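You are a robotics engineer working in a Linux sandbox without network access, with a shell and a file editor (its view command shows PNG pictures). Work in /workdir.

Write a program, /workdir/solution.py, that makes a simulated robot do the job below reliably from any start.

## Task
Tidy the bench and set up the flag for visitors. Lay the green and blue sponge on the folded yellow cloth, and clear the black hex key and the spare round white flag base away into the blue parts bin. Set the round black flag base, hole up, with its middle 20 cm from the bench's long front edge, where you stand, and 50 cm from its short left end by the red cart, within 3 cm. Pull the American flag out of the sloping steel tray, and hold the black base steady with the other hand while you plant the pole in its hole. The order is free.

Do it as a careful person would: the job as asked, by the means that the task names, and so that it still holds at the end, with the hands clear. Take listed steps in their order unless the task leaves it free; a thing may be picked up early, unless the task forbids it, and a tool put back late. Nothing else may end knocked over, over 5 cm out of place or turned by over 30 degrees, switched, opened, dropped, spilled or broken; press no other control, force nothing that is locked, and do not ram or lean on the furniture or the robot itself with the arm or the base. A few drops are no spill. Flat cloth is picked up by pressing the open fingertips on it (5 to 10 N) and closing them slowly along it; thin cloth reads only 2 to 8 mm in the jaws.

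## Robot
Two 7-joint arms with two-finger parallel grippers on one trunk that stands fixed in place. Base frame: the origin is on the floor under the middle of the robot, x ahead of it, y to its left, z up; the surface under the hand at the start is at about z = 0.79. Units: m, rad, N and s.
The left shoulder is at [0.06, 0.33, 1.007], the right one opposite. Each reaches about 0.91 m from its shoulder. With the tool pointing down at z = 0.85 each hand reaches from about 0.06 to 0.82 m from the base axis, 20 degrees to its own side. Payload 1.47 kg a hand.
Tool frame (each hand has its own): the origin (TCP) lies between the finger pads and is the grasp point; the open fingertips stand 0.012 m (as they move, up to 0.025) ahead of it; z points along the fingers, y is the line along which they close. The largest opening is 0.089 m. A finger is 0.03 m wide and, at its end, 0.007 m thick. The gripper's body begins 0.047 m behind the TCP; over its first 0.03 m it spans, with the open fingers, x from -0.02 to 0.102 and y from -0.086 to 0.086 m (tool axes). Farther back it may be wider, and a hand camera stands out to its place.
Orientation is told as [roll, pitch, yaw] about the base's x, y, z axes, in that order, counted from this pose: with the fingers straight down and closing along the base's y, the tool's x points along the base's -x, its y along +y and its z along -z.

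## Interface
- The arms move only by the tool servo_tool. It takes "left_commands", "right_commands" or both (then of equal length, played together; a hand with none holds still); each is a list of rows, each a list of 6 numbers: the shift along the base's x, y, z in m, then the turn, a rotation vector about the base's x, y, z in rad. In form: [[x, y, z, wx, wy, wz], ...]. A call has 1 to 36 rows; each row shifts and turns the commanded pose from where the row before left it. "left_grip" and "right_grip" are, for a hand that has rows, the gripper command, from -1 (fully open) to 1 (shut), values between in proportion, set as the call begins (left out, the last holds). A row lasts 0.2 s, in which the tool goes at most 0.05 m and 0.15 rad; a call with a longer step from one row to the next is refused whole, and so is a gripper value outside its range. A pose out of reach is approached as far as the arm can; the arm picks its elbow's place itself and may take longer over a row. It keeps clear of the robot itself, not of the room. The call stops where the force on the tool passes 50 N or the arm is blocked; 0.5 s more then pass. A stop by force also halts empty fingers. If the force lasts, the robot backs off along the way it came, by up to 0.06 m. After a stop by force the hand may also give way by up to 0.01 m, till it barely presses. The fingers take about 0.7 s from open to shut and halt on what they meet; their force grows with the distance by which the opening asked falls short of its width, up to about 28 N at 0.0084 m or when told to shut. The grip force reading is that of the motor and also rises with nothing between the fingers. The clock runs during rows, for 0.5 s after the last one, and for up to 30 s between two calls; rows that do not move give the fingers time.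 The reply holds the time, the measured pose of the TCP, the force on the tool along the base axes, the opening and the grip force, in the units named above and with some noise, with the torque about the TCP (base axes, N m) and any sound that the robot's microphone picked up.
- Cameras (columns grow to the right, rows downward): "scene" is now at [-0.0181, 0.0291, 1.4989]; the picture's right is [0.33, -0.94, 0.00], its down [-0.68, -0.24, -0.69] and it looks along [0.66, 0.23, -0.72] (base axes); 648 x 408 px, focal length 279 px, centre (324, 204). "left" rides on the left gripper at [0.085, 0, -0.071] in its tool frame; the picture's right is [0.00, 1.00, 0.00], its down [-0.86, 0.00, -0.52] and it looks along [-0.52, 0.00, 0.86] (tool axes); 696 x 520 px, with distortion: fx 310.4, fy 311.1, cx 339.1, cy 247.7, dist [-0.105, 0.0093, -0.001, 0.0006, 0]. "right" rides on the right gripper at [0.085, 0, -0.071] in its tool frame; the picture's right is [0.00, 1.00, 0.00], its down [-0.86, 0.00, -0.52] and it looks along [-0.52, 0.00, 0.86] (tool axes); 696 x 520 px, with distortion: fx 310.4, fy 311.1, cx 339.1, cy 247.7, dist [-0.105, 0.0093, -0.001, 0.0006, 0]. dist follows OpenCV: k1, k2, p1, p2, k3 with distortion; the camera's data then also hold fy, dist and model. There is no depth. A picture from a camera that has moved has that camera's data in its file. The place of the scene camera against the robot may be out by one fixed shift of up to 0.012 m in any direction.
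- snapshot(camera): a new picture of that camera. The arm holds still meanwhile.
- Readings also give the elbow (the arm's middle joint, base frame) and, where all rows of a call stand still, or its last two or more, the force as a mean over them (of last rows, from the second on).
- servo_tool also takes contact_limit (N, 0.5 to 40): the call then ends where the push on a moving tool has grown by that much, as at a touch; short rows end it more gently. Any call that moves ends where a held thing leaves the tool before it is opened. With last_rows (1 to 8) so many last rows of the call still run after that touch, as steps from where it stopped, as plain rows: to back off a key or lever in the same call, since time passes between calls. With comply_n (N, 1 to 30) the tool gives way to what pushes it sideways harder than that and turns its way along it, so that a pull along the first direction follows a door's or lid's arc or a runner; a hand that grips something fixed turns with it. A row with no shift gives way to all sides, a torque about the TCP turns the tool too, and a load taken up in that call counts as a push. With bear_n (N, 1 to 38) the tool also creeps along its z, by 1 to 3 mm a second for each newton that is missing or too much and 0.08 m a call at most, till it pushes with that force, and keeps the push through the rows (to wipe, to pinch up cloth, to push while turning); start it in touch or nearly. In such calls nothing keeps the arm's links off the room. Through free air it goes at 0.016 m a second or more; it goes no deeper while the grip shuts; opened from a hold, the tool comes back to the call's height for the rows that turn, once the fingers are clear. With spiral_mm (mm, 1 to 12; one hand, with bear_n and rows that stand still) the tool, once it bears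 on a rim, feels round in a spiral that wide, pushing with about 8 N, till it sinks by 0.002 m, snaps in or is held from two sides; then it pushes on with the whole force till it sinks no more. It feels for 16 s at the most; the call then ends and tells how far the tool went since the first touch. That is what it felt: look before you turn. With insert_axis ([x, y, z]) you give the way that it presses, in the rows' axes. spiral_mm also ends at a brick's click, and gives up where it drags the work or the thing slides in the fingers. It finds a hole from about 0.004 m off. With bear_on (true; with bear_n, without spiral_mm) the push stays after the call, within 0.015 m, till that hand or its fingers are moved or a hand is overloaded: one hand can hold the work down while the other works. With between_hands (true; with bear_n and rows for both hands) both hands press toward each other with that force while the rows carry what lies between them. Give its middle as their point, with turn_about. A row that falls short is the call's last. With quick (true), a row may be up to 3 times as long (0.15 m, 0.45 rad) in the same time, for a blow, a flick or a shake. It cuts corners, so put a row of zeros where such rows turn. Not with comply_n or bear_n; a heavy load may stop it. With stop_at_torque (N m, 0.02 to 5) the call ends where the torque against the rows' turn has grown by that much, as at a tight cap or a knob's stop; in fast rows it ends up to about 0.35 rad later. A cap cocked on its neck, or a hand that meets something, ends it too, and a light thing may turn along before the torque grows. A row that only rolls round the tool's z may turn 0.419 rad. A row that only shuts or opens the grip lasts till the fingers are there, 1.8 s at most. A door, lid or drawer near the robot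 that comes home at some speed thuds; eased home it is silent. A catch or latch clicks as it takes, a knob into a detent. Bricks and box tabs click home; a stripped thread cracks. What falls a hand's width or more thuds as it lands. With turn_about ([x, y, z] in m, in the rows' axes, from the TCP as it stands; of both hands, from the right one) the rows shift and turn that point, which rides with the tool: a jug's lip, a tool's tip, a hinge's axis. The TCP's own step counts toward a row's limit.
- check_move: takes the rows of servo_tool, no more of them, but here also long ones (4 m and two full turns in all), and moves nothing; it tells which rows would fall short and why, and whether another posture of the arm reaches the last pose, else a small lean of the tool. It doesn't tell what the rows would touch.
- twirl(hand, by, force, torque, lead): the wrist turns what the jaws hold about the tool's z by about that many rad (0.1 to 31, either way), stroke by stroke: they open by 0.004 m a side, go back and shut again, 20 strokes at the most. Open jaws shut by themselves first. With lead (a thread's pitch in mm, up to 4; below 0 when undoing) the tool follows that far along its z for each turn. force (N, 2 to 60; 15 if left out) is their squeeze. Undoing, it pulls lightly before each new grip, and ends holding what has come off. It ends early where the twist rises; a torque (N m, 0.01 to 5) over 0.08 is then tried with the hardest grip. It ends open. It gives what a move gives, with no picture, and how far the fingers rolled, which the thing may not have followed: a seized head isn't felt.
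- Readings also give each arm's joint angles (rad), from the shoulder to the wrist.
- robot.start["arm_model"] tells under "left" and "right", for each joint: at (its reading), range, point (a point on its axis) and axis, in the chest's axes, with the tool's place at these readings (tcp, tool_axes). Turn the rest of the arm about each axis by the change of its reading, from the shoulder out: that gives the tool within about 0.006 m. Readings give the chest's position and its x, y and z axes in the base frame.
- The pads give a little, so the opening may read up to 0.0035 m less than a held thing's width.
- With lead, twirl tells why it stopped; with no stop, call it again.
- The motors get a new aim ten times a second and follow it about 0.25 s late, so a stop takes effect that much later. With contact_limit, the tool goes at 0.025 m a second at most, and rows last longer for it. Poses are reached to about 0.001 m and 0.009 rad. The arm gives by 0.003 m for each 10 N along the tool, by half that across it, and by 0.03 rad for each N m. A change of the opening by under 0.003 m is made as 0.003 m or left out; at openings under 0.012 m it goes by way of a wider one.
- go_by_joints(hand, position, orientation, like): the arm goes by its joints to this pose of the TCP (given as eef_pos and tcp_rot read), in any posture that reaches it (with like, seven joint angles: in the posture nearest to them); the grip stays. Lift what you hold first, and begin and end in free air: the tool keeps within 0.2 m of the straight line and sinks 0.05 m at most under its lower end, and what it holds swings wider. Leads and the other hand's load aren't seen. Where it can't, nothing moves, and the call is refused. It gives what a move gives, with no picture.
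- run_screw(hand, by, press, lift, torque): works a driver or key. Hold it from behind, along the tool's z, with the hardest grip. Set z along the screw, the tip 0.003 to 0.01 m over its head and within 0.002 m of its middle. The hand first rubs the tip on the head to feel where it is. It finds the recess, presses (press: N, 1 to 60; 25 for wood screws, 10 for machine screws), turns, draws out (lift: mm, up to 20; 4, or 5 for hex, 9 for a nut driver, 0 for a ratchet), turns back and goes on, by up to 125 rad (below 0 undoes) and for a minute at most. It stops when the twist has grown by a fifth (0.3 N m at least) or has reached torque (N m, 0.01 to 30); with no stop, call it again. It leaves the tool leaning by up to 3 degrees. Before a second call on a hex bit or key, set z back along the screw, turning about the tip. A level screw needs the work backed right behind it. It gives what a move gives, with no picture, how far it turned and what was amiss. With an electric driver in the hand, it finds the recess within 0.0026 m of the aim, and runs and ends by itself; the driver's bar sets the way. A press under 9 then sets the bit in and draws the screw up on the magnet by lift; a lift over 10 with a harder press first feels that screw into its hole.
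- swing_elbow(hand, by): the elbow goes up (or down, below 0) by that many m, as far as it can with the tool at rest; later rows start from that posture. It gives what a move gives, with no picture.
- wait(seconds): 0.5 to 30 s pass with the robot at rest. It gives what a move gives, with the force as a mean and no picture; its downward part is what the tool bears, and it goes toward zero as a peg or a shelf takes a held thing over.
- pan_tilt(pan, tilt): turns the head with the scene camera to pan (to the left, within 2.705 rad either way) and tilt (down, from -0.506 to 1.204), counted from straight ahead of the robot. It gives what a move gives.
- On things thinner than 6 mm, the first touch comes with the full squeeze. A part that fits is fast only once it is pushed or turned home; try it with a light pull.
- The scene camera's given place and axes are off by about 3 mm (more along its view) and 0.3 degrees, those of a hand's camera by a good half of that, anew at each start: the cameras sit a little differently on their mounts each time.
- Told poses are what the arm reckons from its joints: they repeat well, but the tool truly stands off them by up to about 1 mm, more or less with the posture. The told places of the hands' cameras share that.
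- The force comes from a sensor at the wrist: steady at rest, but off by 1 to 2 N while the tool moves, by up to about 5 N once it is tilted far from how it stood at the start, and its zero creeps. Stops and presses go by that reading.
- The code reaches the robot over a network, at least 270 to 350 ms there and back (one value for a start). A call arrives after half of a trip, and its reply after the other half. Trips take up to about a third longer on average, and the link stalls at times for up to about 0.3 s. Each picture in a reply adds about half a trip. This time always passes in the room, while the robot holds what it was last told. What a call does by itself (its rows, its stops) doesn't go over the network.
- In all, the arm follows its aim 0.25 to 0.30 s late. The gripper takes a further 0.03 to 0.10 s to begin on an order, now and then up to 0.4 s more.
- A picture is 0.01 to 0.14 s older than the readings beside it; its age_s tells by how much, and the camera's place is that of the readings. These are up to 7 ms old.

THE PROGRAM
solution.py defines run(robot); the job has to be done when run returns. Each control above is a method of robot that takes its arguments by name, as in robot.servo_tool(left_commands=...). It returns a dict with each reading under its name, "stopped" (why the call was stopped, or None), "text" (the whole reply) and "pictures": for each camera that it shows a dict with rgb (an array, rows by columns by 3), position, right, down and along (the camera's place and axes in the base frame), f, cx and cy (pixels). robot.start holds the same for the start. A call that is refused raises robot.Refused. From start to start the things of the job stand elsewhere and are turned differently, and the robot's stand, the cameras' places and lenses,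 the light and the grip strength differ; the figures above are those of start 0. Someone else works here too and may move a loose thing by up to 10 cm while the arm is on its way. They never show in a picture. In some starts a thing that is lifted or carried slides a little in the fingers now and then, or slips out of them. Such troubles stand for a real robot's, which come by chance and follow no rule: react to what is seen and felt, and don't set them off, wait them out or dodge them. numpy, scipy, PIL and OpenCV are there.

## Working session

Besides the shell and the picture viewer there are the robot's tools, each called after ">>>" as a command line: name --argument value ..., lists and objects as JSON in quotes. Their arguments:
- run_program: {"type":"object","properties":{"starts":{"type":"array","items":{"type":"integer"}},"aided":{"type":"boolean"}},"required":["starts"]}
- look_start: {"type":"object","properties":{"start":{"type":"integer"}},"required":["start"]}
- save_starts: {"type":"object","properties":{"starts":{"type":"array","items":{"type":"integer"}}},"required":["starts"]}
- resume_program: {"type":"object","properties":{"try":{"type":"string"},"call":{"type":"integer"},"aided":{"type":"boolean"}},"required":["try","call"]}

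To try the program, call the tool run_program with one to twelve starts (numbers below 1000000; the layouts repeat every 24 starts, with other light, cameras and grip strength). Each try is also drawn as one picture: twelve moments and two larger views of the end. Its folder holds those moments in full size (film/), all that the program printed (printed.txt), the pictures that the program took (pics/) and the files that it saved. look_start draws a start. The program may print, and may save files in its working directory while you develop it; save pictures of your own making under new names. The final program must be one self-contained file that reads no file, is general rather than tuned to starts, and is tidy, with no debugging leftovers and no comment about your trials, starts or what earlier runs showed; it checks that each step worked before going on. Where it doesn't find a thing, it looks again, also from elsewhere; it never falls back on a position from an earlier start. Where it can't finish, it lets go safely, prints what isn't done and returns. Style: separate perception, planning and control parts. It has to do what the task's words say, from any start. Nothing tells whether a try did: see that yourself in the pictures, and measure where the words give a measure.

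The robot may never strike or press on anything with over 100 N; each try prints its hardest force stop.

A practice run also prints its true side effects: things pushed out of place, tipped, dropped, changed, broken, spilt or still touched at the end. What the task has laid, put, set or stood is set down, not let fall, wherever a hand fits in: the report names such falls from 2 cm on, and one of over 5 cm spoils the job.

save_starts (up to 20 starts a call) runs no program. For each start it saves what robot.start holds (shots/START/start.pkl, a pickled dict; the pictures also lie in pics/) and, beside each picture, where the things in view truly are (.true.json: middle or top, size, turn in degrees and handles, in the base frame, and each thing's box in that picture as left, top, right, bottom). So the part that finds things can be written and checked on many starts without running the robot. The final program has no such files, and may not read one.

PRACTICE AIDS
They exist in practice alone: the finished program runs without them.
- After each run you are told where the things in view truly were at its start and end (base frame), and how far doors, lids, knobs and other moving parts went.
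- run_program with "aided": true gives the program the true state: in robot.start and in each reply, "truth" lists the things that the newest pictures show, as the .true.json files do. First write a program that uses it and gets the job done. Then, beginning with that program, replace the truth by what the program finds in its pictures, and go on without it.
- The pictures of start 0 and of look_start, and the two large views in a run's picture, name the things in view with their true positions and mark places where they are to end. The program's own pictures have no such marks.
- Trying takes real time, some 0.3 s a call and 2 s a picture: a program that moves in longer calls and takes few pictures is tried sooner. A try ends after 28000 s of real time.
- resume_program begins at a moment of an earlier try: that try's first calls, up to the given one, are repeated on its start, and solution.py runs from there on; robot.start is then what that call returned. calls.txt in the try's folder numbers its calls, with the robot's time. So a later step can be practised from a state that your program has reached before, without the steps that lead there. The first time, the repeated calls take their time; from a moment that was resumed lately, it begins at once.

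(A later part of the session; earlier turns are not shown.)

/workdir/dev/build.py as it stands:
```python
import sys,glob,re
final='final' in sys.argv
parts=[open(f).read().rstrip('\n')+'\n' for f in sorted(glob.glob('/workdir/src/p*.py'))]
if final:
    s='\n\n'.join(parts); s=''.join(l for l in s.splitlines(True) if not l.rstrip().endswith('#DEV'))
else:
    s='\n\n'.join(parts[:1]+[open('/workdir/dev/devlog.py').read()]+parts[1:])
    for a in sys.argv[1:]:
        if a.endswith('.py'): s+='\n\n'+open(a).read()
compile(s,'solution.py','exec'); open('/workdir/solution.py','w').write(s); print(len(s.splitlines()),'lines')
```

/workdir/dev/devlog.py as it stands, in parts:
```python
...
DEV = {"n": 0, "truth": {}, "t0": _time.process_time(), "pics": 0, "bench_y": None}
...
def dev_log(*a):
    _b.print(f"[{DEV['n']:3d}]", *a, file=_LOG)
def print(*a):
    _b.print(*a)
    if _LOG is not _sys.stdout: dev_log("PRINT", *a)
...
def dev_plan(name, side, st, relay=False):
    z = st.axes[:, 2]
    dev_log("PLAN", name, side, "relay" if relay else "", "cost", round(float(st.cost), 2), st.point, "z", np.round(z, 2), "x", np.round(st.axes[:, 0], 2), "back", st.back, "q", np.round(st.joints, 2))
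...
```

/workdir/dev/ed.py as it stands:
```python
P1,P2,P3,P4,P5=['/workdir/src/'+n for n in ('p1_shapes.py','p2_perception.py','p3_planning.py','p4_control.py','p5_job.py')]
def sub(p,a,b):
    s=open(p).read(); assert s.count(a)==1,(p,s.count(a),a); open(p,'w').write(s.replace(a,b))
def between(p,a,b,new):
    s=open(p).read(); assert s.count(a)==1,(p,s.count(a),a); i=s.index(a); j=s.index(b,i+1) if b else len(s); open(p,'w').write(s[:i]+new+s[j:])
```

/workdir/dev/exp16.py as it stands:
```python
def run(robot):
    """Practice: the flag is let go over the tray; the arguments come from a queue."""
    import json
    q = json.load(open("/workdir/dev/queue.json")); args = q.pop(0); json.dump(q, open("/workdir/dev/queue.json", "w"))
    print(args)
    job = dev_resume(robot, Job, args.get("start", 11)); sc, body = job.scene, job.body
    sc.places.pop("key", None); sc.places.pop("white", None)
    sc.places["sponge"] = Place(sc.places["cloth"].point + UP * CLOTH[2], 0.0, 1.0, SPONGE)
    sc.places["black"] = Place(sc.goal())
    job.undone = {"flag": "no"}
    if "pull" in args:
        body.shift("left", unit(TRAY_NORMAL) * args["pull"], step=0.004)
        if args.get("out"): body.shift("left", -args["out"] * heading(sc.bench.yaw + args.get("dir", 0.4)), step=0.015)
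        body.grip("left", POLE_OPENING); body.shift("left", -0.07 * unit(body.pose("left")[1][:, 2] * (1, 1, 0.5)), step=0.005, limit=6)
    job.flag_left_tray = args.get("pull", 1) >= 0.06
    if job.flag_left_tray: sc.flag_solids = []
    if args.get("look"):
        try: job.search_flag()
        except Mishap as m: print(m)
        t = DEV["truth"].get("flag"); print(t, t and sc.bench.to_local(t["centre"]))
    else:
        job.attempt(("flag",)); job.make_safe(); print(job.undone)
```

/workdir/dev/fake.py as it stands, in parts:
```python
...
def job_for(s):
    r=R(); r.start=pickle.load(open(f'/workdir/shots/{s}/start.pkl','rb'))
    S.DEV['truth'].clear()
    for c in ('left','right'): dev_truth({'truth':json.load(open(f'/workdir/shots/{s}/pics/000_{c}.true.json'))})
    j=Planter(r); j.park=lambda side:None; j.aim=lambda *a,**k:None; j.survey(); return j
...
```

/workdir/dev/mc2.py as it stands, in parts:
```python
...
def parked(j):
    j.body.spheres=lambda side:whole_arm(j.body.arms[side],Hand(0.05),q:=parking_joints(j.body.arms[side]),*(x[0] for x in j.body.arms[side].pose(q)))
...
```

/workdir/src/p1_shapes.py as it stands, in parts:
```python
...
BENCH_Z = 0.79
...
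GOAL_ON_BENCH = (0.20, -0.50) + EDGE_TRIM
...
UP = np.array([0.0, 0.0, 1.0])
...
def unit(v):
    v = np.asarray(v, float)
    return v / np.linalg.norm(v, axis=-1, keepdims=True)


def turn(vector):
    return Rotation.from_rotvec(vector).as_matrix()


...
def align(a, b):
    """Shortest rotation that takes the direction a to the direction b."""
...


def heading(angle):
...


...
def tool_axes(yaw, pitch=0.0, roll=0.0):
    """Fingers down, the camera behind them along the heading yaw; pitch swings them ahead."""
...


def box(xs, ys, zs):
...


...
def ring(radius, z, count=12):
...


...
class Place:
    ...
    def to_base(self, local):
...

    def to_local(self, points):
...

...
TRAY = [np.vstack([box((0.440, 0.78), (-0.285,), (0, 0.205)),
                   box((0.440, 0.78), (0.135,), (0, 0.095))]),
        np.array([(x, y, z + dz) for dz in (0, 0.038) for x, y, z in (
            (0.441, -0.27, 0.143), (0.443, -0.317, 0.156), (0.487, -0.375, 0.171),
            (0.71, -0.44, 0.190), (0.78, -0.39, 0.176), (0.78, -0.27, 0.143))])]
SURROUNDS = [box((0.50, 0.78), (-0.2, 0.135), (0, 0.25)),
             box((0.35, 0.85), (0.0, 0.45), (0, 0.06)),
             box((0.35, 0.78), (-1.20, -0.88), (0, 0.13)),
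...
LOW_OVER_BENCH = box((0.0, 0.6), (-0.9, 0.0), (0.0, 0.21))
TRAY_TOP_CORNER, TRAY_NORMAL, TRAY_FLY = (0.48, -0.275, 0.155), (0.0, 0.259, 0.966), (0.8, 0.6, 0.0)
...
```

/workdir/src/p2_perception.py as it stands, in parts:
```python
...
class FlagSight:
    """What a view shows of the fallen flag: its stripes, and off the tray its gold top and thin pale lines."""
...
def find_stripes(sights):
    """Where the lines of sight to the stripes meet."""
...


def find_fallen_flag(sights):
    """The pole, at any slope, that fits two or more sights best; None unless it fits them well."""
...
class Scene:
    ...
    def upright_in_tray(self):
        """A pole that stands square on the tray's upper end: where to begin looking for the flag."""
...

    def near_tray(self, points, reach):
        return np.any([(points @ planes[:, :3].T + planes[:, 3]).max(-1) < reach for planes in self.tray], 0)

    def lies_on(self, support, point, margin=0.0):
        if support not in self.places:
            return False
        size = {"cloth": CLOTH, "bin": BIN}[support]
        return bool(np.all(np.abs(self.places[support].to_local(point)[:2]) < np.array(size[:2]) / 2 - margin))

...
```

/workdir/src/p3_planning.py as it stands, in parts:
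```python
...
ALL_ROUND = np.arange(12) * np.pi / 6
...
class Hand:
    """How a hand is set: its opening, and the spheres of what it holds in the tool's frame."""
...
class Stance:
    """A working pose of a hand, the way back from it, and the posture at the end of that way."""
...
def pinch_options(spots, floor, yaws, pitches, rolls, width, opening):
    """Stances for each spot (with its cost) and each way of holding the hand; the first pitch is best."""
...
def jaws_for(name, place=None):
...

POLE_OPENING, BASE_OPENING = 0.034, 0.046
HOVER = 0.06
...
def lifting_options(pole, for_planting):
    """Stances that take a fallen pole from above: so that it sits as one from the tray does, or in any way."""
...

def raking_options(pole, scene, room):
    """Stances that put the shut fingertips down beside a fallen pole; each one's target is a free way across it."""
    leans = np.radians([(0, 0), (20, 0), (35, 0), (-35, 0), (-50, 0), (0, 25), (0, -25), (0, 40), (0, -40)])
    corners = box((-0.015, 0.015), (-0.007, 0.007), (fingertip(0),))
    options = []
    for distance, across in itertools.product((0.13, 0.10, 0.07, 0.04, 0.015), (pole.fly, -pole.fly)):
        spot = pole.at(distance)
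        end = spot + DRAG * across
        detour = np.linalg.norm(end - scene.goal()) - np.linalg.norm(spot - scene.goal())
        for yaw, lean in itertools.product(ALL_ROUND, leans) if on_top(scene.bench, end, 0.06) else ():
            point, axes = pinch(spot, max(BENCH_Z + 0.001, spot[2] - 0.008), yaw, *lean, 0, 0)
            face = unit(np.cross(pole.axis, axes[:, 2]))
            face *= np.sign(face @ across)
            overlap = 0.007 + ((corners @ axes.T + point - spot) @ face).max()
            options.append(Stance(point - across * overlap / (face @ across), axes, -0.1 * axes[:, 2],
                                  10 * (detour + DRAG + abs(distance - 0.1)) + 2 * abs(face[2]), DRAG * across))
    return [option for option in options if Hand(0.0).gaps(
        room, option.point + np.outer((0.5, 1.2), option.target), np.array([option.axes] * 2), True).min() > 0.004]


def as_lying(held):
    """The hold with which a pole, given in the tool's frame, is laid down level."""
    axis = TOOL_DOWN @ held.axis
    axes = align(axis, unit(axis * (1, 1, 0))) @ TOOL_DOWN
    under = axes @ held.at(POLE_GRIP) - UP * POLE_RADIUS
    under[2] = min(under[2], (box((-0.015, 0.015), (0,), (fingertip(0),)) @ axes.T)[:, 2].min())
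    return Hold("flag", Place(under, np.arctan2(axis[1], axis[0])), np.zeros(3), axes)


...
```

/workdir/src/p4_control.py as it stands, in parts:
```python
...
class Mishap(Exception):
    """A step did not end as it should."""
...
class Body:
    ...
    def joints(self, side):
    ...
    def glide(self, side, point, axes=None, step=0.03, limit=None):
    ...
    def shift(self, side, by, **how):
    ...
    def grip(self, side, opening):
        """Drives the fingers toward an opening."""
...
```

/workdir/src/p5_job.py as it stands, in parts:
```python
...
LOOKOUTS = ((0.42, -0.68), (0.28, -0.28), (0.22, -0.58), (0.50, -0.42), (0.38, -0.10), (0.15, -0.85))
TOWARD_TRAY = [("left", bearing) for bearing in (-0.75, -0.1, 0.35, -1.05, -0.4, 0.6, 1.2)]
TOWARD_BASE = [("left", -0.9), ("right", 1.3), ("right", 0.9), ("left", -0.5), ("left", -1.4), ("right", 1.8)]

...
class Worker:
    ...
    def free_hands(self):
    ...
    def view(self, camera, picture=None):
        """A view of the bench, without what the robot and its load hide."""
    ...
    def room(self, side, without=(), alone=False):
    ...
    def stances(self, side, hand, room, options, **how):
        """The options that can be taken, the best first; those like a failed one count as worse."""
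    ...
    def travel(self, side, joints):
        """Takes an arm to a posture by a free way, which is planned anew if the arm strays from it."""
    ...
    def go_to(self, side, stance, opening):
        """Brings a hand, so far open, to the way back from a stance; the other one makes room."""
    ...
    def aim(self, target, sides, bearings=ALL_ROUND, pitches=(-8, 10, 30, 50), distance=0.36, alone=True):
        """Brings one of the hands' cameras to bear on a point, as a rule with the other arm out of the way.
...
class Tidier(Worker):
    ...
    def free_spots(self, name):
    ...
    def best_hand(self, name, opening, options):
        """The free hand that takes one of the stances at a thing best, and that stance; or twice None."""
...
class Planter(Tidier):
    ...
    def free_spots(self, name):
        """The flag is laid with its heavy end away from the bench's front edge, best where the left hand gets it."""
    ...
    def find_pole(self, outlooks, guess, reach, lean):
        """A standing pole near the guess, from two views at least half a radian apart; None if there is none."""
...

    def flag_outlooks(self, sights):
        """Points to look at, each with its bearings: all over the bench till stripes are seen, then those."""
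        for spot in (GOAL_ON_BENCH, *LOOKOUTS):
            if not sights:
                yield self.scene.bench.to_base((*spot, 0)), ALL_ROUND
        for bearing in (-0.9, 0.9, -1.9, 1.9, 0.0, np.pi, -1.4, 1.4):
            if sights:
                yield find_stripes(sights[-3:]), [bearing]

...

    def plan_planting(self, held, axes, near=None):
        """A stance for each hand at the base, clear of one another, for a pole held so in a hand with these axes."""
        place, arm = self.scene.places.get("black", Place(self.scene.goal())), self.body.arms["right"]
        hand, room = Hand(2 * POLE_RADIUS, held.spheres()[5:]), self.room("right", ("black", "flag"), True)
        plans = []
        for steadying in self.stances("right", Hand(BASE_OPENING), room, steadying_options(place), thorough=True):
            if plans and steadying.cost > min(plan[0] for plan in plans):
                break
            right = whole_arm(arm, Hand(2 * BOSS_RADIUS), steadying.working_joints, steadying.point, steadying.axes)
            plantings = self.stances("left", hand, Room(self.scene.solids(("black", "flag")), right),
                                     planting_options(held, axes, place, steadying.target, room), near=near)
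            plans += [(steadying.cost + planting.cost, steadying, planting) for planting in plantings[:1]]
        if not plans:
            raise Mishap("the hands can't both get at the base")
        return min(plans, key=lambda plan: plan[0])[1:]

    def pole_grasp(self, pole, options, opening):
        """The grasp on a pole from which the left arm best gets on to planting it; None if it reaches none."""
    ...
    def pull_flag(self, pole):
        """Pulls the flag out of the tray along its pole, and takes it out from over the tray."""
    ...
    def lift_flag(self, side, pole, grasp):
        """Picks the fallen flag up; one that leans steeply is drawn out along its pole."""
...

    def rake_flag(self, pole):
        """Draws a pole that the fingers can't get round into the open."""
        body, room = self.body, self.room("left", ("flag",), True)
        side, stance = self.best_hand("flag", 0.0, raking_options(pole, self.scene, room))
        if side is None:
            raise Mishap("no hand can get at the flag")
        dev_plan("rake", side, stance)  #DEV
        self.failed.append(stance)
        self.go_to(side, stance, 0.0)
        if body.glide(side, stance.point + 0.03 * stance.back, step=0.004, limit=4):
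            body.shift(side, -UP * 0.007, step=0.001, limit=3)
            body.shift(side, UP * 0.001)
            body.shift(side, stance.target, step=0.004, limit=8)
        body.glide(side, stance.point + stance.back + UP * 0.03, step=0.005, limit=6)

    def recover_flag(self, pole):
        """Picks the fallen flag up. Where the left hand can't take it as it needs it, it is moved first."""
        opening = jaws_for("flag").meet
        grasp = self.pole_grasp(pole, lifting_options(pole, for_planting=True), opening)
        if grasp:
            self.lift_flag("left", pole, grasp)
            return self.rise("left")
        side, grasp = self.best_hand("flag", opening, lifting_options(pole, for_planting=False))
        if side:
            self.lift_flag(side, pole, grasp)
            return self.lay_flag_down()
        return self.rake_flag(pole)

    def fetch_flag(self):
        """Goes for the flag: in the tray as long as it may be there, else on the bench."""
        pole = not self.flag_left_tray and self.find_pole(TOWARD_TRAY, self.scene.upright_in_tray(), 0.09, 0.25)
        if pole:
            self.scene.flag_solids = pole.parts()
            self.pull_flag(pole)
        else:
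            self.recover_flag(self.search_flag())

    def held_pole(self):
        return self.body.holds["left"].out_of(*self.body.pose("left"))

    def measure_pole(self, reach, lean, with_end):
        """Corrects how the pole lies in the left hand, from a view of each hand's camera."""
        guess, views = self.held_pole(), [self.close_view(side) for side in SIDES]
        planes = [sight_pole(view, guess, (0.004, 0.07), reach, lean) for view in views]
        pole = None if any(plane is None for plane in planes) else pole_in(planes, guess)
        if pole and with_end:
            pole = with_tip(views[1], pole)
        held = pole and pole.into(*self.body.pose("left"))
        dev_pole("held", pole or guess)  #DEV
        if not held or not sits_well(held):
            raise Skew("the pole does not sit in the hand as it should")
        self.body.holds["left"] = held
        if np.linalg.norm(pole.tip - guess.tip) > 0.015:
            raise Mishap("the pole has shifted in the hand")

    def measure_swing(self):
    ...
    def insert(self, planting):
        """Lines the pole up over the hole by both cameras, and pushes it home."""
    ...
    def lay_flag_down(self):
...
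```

```bash
cd /workdir; cp -r src /tmp/src_bak_rake; cat > /tmp/e5.py <<'EOF'
import sys; sys.path.insert(0,'/workdir/dev')
from ed import *
sub(P1,'''SURROUNDS = [box((0.50, 0.78), (-0.2, 0.135), (0, 0.25)),
''','''SURROUNDS = [box((0.527, 0.541), (-0.19, -0.162), (0, 0.23)),
             box((0.56, 0.574), (-0.125, -0.035), (0, 0.215)),
             box((0.46, 0.474), (0.048, 0.125), (0, 0.167)),
''')
between(P3,'def raking_options','def as_lying','''def towing_options(stripes, normal):
    """Stances from which the fingertips go down on the flag's cloth, where that lies on a surface with this normal."""
    tilt, options = align(UP, normal), []
    spots = [(stripes, 0.0)] + [(stripes + step, 0.5) for step in ring(0.02, 0, 6)]
    for rise in (0.0, 0.02, 0.04):
        floor = max(stripes[2] - 0.02 + rise, BENCH_Z + 0.002)
        options += [Stance(stripes + tilt @ (o.point - stripes), tilt @ o.axes, tilt @ o.back, o.cost + 25 * rise)
                    for o in pinch_options(spots, floor, ALL_ROUND, (0, 18, -18, -32, -45), (0,), 0.0, CLOTH_OPENING)]
    return options


''')
sub(P3,'POLE_OPENING, BASE_OPENING = 0.034, 0.046','POLE_OPENING, BASE_OPENING, CLOTH_OPENING = 0.034, 0.046, 0.05')
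between(P2,'    def near_tray','    def lies_on','''    def normal_under(self, point):
        """Which way the surface faces that a point lies on or over: the tray's or the bench's."""
        x, _, z = self.bench.to_local(point)
        return turn(UP * self.bench.yaw) @ unit(TRAY_NORMAL) if x > TRAY[0][0, 0] and z > 0.08 else UP

''')
between(P5,'    def flag_outlooks','    def plan_planting','''    def sight_flag(self, target, bearings):
        """Looks toward a point. Gives the sight in a list, which is empty unless it shows stripes."""
        side = self.aim(target, self.free_hands(), bearings, (12, 25, -5), 0.43)
        sight = side and FlagSight(self.view(side), self.scene)
        dev_log("stripes", bearings[:1], side, sight and sight.stripes)  #DEV
        return [sight] if sight and sight.stripes is not None else []

    def search_flag(self):
        """Finds the fallen flag's stripes and, if it can, its pole. The arms keep above the height to which that
        may lean."""
        scene, known = self.scene, self.scene.flag_solids
        scene.flag_solids = known + [scene.bench.to_base(LOW_OVER_BENCH)]
        try:
            for spot in (GOAL_ON_BENCH, *LOOKOUTS):
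                sights, pole = self.sight_flag(scene.bench.to_base((*spot, 0)), ALL_ROUND), None
                for bearing in TOWARD_STRIPES:
                    if sights and not pole:
                        sights = (sights + self.sight_flag(find_stripes(sights), [bearing]))[-3:]
                        pole = find_fallen_flag(sights)
                if len(sights) > 1 and find_stripes(sights)[2] < BENCH_Z + 0.26:
                    known, self.flag_left_tray = pole.parts() if pole else [], True
                    return find_stripes(sights), pole
            raise Mishap("the flag was not found")
        finally:
            scene.flag_solids = known

''')
sub(P5,'TOWARD_BASE = ','TOWARD_STRIPES = (-0.9, 0.9, -1.9, 1.9, 0.0, np.pi, -1.4, 1.4)\nTOWARD_BASE = ')
between(P5,'    def rake_flag','    def held_pole','''    def recover_flag(self, pole):
        """Picks the fallen flag up. Where the left hand can't take it as it needs it, it is moved instead.
        False if no hand gets at the pole."""
        opening = jaws_for("flag").meet
        grasp = self.pole_grasp(pole, lifting_options(pole, for_planting=True), opening)
        if grasp:
            self.lift_flag("left", pole, grasp)
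            self.rise("left")
            return True
        side, grasp = self.best_hand("flag", opening, lifting_options(pole, for_planting=False))
        if side:
            self.lift_flag(side, pole, grasp)
            self.lay_flag_down()
        return bool(side)

    def tow_flag(self, stripes):
        """Pinches the flag's cloth, and by that lays it down in the open."""
        body, normal = self.body, self.scene.normal_under(stripes)
        side, grasp = self.best_hand("flag", CLOTH_OPENING, towing_options(stripes, normal))
        if side is None:
            raise Mishap("no hand can get at the flag")
        dev_plan("tow", side, grasp)  #DEV
        self.failed.append(grasp)
        self.go_to(side, grasp, CLOTH_OPENING)
        self.scene.flag_solids = []
        if body.glide(side, grasp.point + 0.005 * normal, step=0.004, limit=4):
            body.shift(side, -0.06 * normal, step=0.0015, limit=4)
        body.grip(side, 0.0)
        body.glide(side, grasp.point + grasp.back, step=0.004, limit=8)
        options = [Stance(spot.point + UP * 0.035, tool_axes(spot.yaw), UP * 0.2 + 0.1 * heading(self.scene.bench.yaw),
                          cost) for spot, cost in super().free_spots("flag")]
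        for laying in self.stances(side, Hand(0.0), self.room(side), options, near=body.joints(side))[:1]:
            dev_plan("lay", side, laying)  #DEV
            self.travel(side, laying.joints)
            body.glide(side, laying.point, step=0.005, limit=5)
        body.grip(side, CLOTH_OPENING)
        self.rise(side)

    def fetch_flag(self):
        """Goes for the flag: in the tray as long as it may stand there, else where it has fallen."""
        pole = not self.flag_left_tray and self.find_pole(TOWARD_TRAY, self.scene.upright_in_tray(), 0.09, 0.25)
        if pole:
            self.scene.flag_solids = pole.parts()
            self.pull_flag(pole)
        else:
            stripes, pole = self.search_flag()
            if not (pole and self.recover_flag(pole)):
                self.tow_flag(stripes)

''')
EOF
python3 /tmp/e5.py; python3 dev/build.py dev/exp16.py; echo '[{"pull":0.035},{"pull":0.06},{"pull":0.06,"out":0.025}]' > dev/queue.json; cat > /tmp/t1.py <<'EOF'
import sys,os; os.environ['DEVOUT']='1'
sys.path.insert(0,'/workdir/dev'); from mc2 import *
for s in (11,10,3):
  j=job_for(s); parked(j); j.scene.flag_solids=[]
  for n in ('key','white','black','sponge'): j.scene.places.pop(n,None)
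  b=j.scene.bench; print(s,b.point)
  for p in ((0.51,-0.08,0.14),(0.525,-0.12,0.165),(0.46,0,0.14),(0.55,-0.25,0.2),(0.6,-0.15,0.16),(0.4,-0.087,0.012),(0.42,-0.2,0.012),(0.47,-0.42,0.012),(0.55,-0.48,0.012)):
    p=b.to_base(p); t=time.time(); side,st=j.best_hand('flag',CLOTH_OPENING,towing_options(p,j.scene.normal_under(p)))
    print(b.to_local(p).round(2),side,st and (round(float(st.cost),2),b.to_local(st.point).round(3),st.axes[:,2].round(2),st.axes[:,0].round(2)),round(time.time()-t,1))
EOF
python3 /tmp/t1.py
```

```text
2731 lines
11 [0.2601 0.4884 0.79  ]
[ 0.51 -0.08  0.14] left (2.14, array([ 0.511, -0.067,  0.186]), array([ 0.27, -0.1 , -0.96]), array([0.82, 0.54, 0.17])) 3.2
[ 0.52 -0.12  0.17] left (2.16, array([ 0.516, -0.091,  0.207]), array([ 0.31, -0.25, -0.92]), array([0.95, 0.08, 0.3 ])) 3.2
[ 0.46 -0.    0.14] left (1.47, array([0.46 , 0.008, 0.167]), array([ 0.15,  0.01, -0.99]), array([-0.48, -0.88, -0.08])) 3.1
[ 0.55 -0.25  0.2 ] left (2.47, array([ 0.536, -0.254,  0.252]), array([ 0.53, -0.22, -0.82]), array([0.85, 0.14, 0.51])) 3.1
[ 0.6  -0.15  0.16] left (4.45, array([ 0.596, -0.135,  0.206]), array([ 0.46, -0.48, -0.75]), array([ 0.74, -0.27,  0.62])) 2.9
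[ 0.4  -0.09  0.01] left (0.95, array([ 0.381, -0.087,  0.03 ]), array([ 0.27,  0.15, -0.95]), array([-0.82, -0.48, -0.31])) 3.0
[ 0.42 -0.2   0.01] left (2.21, array([ 0.401, -0.2  ,  0.03 ]), array([ 0.27, -0.15, -0.95]), array([-0.82,  0.48, -0.31])) 3.0
[ 0.47 -0.42  0.01] left (0.54, array([ 0.471, -0.42 ,  0.03 ]), array([ 0.27,  0.15, -0.95]), array([-0.82, -0.48, -0.31])) 3.2
[ 0.55 -0.48  0.01] right (1.06, array([ 0.546, -0.482,  0.031]), array([ 0.46,  0.26, -0.85]), array([0.73, 0.42, 0.53])) 3.1
10 [0.4131 0.4336 0.79  ]
[ 0.51 -0.08  0.14] left (3.45, array([ 0.491, -0.084,  0.191]), array([ 0.71, -0.18, -0.68]), array([0.71, 0.18, 0.68])) 3.0
[ 0.53 -0.12  0.17] left (3.33, array([ 0.496, -0.108,  0.211]), array([ 0.71, -0.18, -0.68]), array([0.71, 0.18, 0.68])) 3.0
[ 0.46 -0.    0.14] left (2.74, array([ 0.446, -0.009,  0.172]), array([ 0.53, -0.22, -0.82]), array([0.85, 0.14, 0.51])) 3.1
[ 0.55 -0.25  0.2 ] None None 3.2
[ 0.6  -0.15  0.16] None None 3.1
[ 0.4  -0.09  0.01] left (0.94, array([ 0.381, -0.087,  0.03 ]), array([ 0.27,  0.15, -0.95]), array([-0.82, -0.48, -0.31])) 3.5
[ 0.42 -0.2   0.01] left (1.9, array([ 0.391, -0.2  ,  0.03 ]), array([ 0.71, -0.  , -0.71]), array([ 0.71, -0.  ,  0.71])) 3.8
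[ 0.47 -0.42  0.01] left (2.33, array([ 0.442, -0.416,  0.03 ]), array([ 0.61, -0.35, -0.71]), array([ 0.61, -0.35,  0.71])) 3.7
[ 0.55 -0.48  0.01] None None 3.5
3 [0.3117 0.436  0.79  ]
[ 0.51 -0.08  0.14] left (2.45, array([ 0.506, -0.067,  0.187]), array([ 0.53, -0.22, -0.82]), array([0.85, 0.14, 0.51])) 3.4
[ 0.52 -0.12  0.17] left (2.4, array([ 0.521, -0.107,  0.212]), array([ 0.53, -0.22, -0.82]), array([0.85, 0.14, 0.51])) 3.2
[ 0.46 -0.    0.14] left (2.0, array([0.458, 0.004, 0.169]), array([ 0.26,  0.22, -0.94]), array([0.42, 0.85, 0.32])) 3.0
[ 0.55 -0.25  0.2 ] left (2.84, array([ 0.536, -0.254,  0.252]), array([ 0.53, -0.22, -0.82]), array([0.85, 0.14, 0.51])) 3.0
[ 0.6  -0.15  0.16] None None 2.9
[ 0.4  -0.09  0.01] left (0.95, array([ 0.381, -0.087,  0.03 ]), array([ 0.27,  0.15, -0.95]), array([-0.82, -0.48, -0.31])) 3.0
[ 0.42 -0.2   0.01] left (1.93, array([ 0.391, -0.2  ,  0.03 ]), array([ 0.71, -0.  , -0.71]), array([ 0.71, -0.  ,  0.71])) 3.4
[ 0.47 -0.42  0.01] left (1.11, array([ 0.466, -0.42 ,  0.031]), array([ 0.53, -0.  , -0.85]), array([ 0.85, -0.  ,  0.53])) 3.5
[ 0.55 -0.48  0.01] right (1.41, array([ 0.542, -0.484,  0.03 ]), array([ 0.61,  0.35, -0.71]), array([0.61, 0.35, 0.71])) 3.3
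```

>>> resume_program --try "044_start107" --call 105 --aided true

```text
start 107: the program ran to its end; ended at 801 s after 194 calls; force stops 0; side effects: none; picture: runs/056_start107/film.png
truly, at the start (base frame, m): sponge middle [0.572, -0.157, 0.806]; folded cleaning cloth middle [0.4, 0.344, 0.8], turned 58.0 degrees; flag desk stand middle [0.562, 0.082, 0.806], turned 74.0 degrees; demo bench top [0.64, -0.21, 0.79], turned -90.0 degrees; small american flag middle [0.728, 0.232, 1.081], turned 124.0 degrees; black stand's hole top [0.562, 0.082, 0.797], turned 74.0 degrees; flag desk stand middle [0.607, 0.329, 0.806], turned 50.0 degrees; parts bin middle [0.318, -0.091, 0.822], turned 37.0 degrees; hex key middle [0.662, 0.03, 0.792], turned -61.0 degrees
truly, at the end (base frame, m): sponge middle [0.399, 0.334, 0.826]; folded cleaning cloth middle [0.399, 0.341, 0.8], turned 58.0 degrees; flag desk stand middle [0.463, -0.019, 0.806], turned 16.0 degrees; demo bench top [0.64, -0.21, 0.79], turned -90.0 degrees; small american flag middle [0.466, -0.014, 0.937], turned 171.0 degrees; black stand's hole top [0.463, -0.019, 0.797], turned 16.0 degrees; flag desk stand middle [0.325, -0.093, 0.822], turned -68.0 degrees; parts bin middle [0.318, -0.091, 0.822], turned 37.0 degrees; small checkered flag middle [0.584, -0.827, 0.937], turned 90.0 degrees; flag cloth middle [0.626, -0.808, 0.968], its own corners [[0.585, -0.823, 0.949], [0.66, -0.785, 0.889], [0.667, -0.873, 0.94], [0.588, -0.82, 1.05]], 37% lying open
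truly, parts that move: kitchen scale tare button slides from 0 (shut) to 2 (open) mm: -0 at the start, -0 to -0 on the way, -0 at the end
{'pull': 0.035}
{}
```

```bash
cd /workdir; wc -l src/*; cat dev/lg.sh; dev/lg.sh 056 | tail -80
```

```text
   241 src/p1_shapes.py
   760 src/p2_perception.py
   649 src/p3_planning.py
   141 src/p4_control.py
   845 src/p5_job.py
  2636 total
#!/bin/bash
# short log of a run folder (default: newest)
d=${1:-$(ls -d /workdir/runs/* | tail -1)}; [ -d "$d" ] || d=$(ls -d /workdir/runs/$1* | tail -1)
grep -vE "^\[ *[0-9]+\] +(servo|go_by|snap|wait)|^\[  0\] seen|route" $d/log.txt | sed -E 's/ x \[[^]]*\] back \[[^]]*\]//' | cut -c1-${2:-190}
[ 70] fallen fit 3 0.0 [1, 0, 3]
[ 70] stripes [-1.9] None None
[ 70] fallen fit 3 0.0 [1, 0, 3]
[ 70] stripes [1.9] None None
[ 70] fallen fit 3 0.0 [1, 0, 3]
[ 72] stripes [0.0] left [0.716  0.4389 0.97  ]
[ 72] fallen fit 3 0.0 [0, 3, 2]
[ 72] stripes [3.141592653589793] None None
[ 72] fallen fit 3 0.0 [0, 3, 2]
[ 72] stripes [-1.4] None None
[ 72] fallen fit 3 0.0 [0, 3, 2]
[ 72] stripes [1.4] None None
[ 72] fallen fit 3 0.0 [0, 3, 2]
[ 72] PLAN tow left  cost 2.14 [0.7662 0.4511 0.9677] z [ 0.27 -0.1  -0.96] q [-0.58  0.64  0.6   1.   -0.22  1.33 -2.68]
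[ 78] PLAN lay left  cost 1.0 [0.5483 0.0971 0.825 ] z [ 0.  0. -1.] q [-0.11  0.78  0.96  1.   -0.62  1.61 -2.49]
[ 88] stripes [0.] right [0.5335 0.1094 0.82  ]
[ 91] stripes [-0.9] left [0.5241 0.1362 0.82  ]
[ 91] fallen fit 2 2.1 [5, 5]
[ 91] pole fallen [0.4145 0.024  0.8033] [ 0.7766  0.6293 -0.028 ] centre [0.5225 0.1115 0.7994] truth ([0.524, 0.112, 0.798], 92) [0.465, -0.018, 0.797]
[ 93] stripes [0.9] left [0.5258 0.1194 0.82  ]
[ 93] fallen fit 3 3.22 [5, 5, 10]
[ 93] pole fallen [0.4149 0.0244 0.8032] [ 0.7766  0.6293 -0.028 ] centre [0.5229 0.1119 0.7994] truth ([0.524, 0.112, 0.798], 92) [0.465, -0.018, 0.797]
[ 93] PLAN pole left  cost 1.55 [0.4971 0.0909 0.82  ] z [-0.45 -0.37 -0.81] q [-0.24  0.46  0.63  1.69  0.27  1.4  -2.18]
[ 96] pole line rival 0.0 0.0546 0.48 seen 0.115 off -0.0006 slope 0.006
[103] PLAN steady right  cost 0.19 [ 0.4634 -0.0244  0.837 ] z [-0.13  0.72 -0.68] q [ 0.33  0.11 -0.1   2.21  1.01  1.06  0.99]
[103] PLAN plant left  cost 2.51 [ 0.4454 -0.0152  0.9027] z [ 0.78 -0.28 -0.56] q [ 0.51 -0.48  0.32  2.69 -1.48  0.28 -1.29]
[107] seen black [ 0.4638 -0.0187  0.79  ] yaw 0 q 0.83 None err [-1.2 -0.7] tyaw 39.0 tilt 0
[110] pole line rival 0.0 0.0474 0.72 seen 0.066 off 0.0013 slope -0.002
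[110] pole line rival 0.0 0.0427 0.65 seen 0.066 off 0.0003 slope 0.002
[110] tip 0.78 0.001 00000000000000000000004643334300000002778887777777777777777777777777788888
[110] pole held [ 0.4624 -0.0199  0.8836] [-0.0003 -0.0009  1.    ] centre [ 0.4624 -0.02    1.0226] truth ([0.464, -0.022, 1.022], 0) [0.465, -0.018, 0.797]
[115] base in sight 0.7916666666666666
[115] base line 0.0015 peak 3.0
[115] base line 0.0032 peak 3.63
[115] base line -0.0001 peak 1.75
[115] base line -0.0002 peak 2.24
[115] seen black [ 0.4607 -0.0176  0.79  ] yaw 0 q 1.00 None err [-2.3  1.4] tyaw 18.0 tilt 0
[119] pole line rival 0.0 0.0374 0.57 seen 0.066 off 0.0003 slope -0.012
[119] pole line rival 0.0 0.0311 0.71 seen 0.044 off -0.0007 slope 0.0
[119] pole held [ 0.46   -0.0174  0.8326] [ 0.0021 -0.0116  0.9999] centre [ 0.4603 -0.019   0.9716] truth ([0.462, -0.02, 0.971], 0) [0.463, -0.019, 0.797]
[121] tap [-0.985   4.1094  0.4761]
[123] pole line rival 0.0 0.0374 0.73 seen 0.052 off 0.0003 slope 0.0
[125] tap [ 0.4599 -3.972   0.4753]
[127] pole line rival 0.0 0.0348 0.73 seen 0.048 off 0.0003 slope -0.002
[129] tap [-0.8665 -1.1448  0.2287]
[131] pole line rival 0.0 0.0363 0.72 seen 0.05 off 0.0002 slope -0.002
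[133] tap [ 0.2222  0.2988 -0.8261]
[135] pole line rival 0.0 0.037 0.71 seen 0.052 off 0.0002 slope -0.0
[137] tap [-0.1548  0.072  -0.8935]
[139] pole line rival 0.0 0.0375 0.72 seen 0.052 off -0.0002 slope 0.0
[141] tap [-0.3692 -0.9653  0.3477]
[143] pole line rival 0.0 0.0365 0.72 seen 0.051 off -0.0003 slope -0.0
[145] tap [ 1.6654 -0.3612  0.3431]
[147] pole line rival 0.0 0.0364 0.71 seen 0.051 off 0.0008 slope -0.001
[149] tap [-0.3085 -1.0526  0.4909]
[151] pole line rival 0.0 0.0367 0.72 seen 0.051 off -0.0003 slope 0.0
[153] tap [ 1.0331 -1.0277  0.2922]
[155] pole line rival 0.0 0.0362 0.72 seen 0.05 off 0.0002 slope -0.001
[159] base in sight 0.7916666666666666
[159] base line 0.0015 peak 2.94
[159] base line 0.0031 peak 3.74
[159] base line -0.0001 peak 1.72
[159] base line -0.0002 peak 2.27
[159] seen black [ 0.4607 -0.0177  0.79  ] yaw 0 q 1.00 None err [-2.3  2.3] tyaw 17.0 tilt 0
[163] pole line rival 0.0 0.0383 0.58 seen 0.066 off -0.0002 slope -0.003
[163] pole line rival 0.0 0.0308 0.71 seen 0.044 off -0.0003 slope -0.001
[163] pole held [ 0.461  -0.0181  0.8332] [ 0.0004 -0.0032  1.    ] centre [ 0.461  -0.0185  0.9722] truth ([0.463, -0.019, 0.972], 1) [0.463, -0.019, 0.797]
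[165] tap [-0.3394  4.0129  0.2921]
[167] pole line rival 0.0 0.0378 0.71 seen 0.053 off 0.0002 slope -0.0
[169] tap [ 0.2909 -4.0243  0.3921]
[171] pole line rival 0.0 0.0353 0.72 seen 0.049 off -0.0003 slope -0.001
[173] tap [ 0.18   -0.6352  0.4291]
[175] pole line rival 0.0 0.0364 0.72 seen 0.05 off 0.0003 slope 0.0
[177] tap [-0.3185  0.1121 -5.6438]
[178] depth 0.02403706433929631 True
[188] pole line rival 0.0102 0.0463 0.4 seen 0.115 off 0.0045 slope 0.04
[189] ASTRAY [ 1.496 -1.08  -0.269  2.389  2.489 -0.951  0.503] [array([ 0.62 , -0.744,  0.124,  2.918,  1.478,  0.201,  1.627]), array([ 0.2066, -1.4047,  0.0501,  2.7882,  0.6776,  1.0343,
[193] pole line rival 0.0 0.0354 0.31 seen 0.115 off -0.0024 slope -0.025
[193] pole standing [ 0.4607 -0.0169  0.7984] [0.034  0.0204 0.9992] centre [ 0.4654 -0.014   0.9373] truth ([0.466, -0.014, 0.937], 3) [0.463, -0.019, 0.797]
[194] PRINT {}
```

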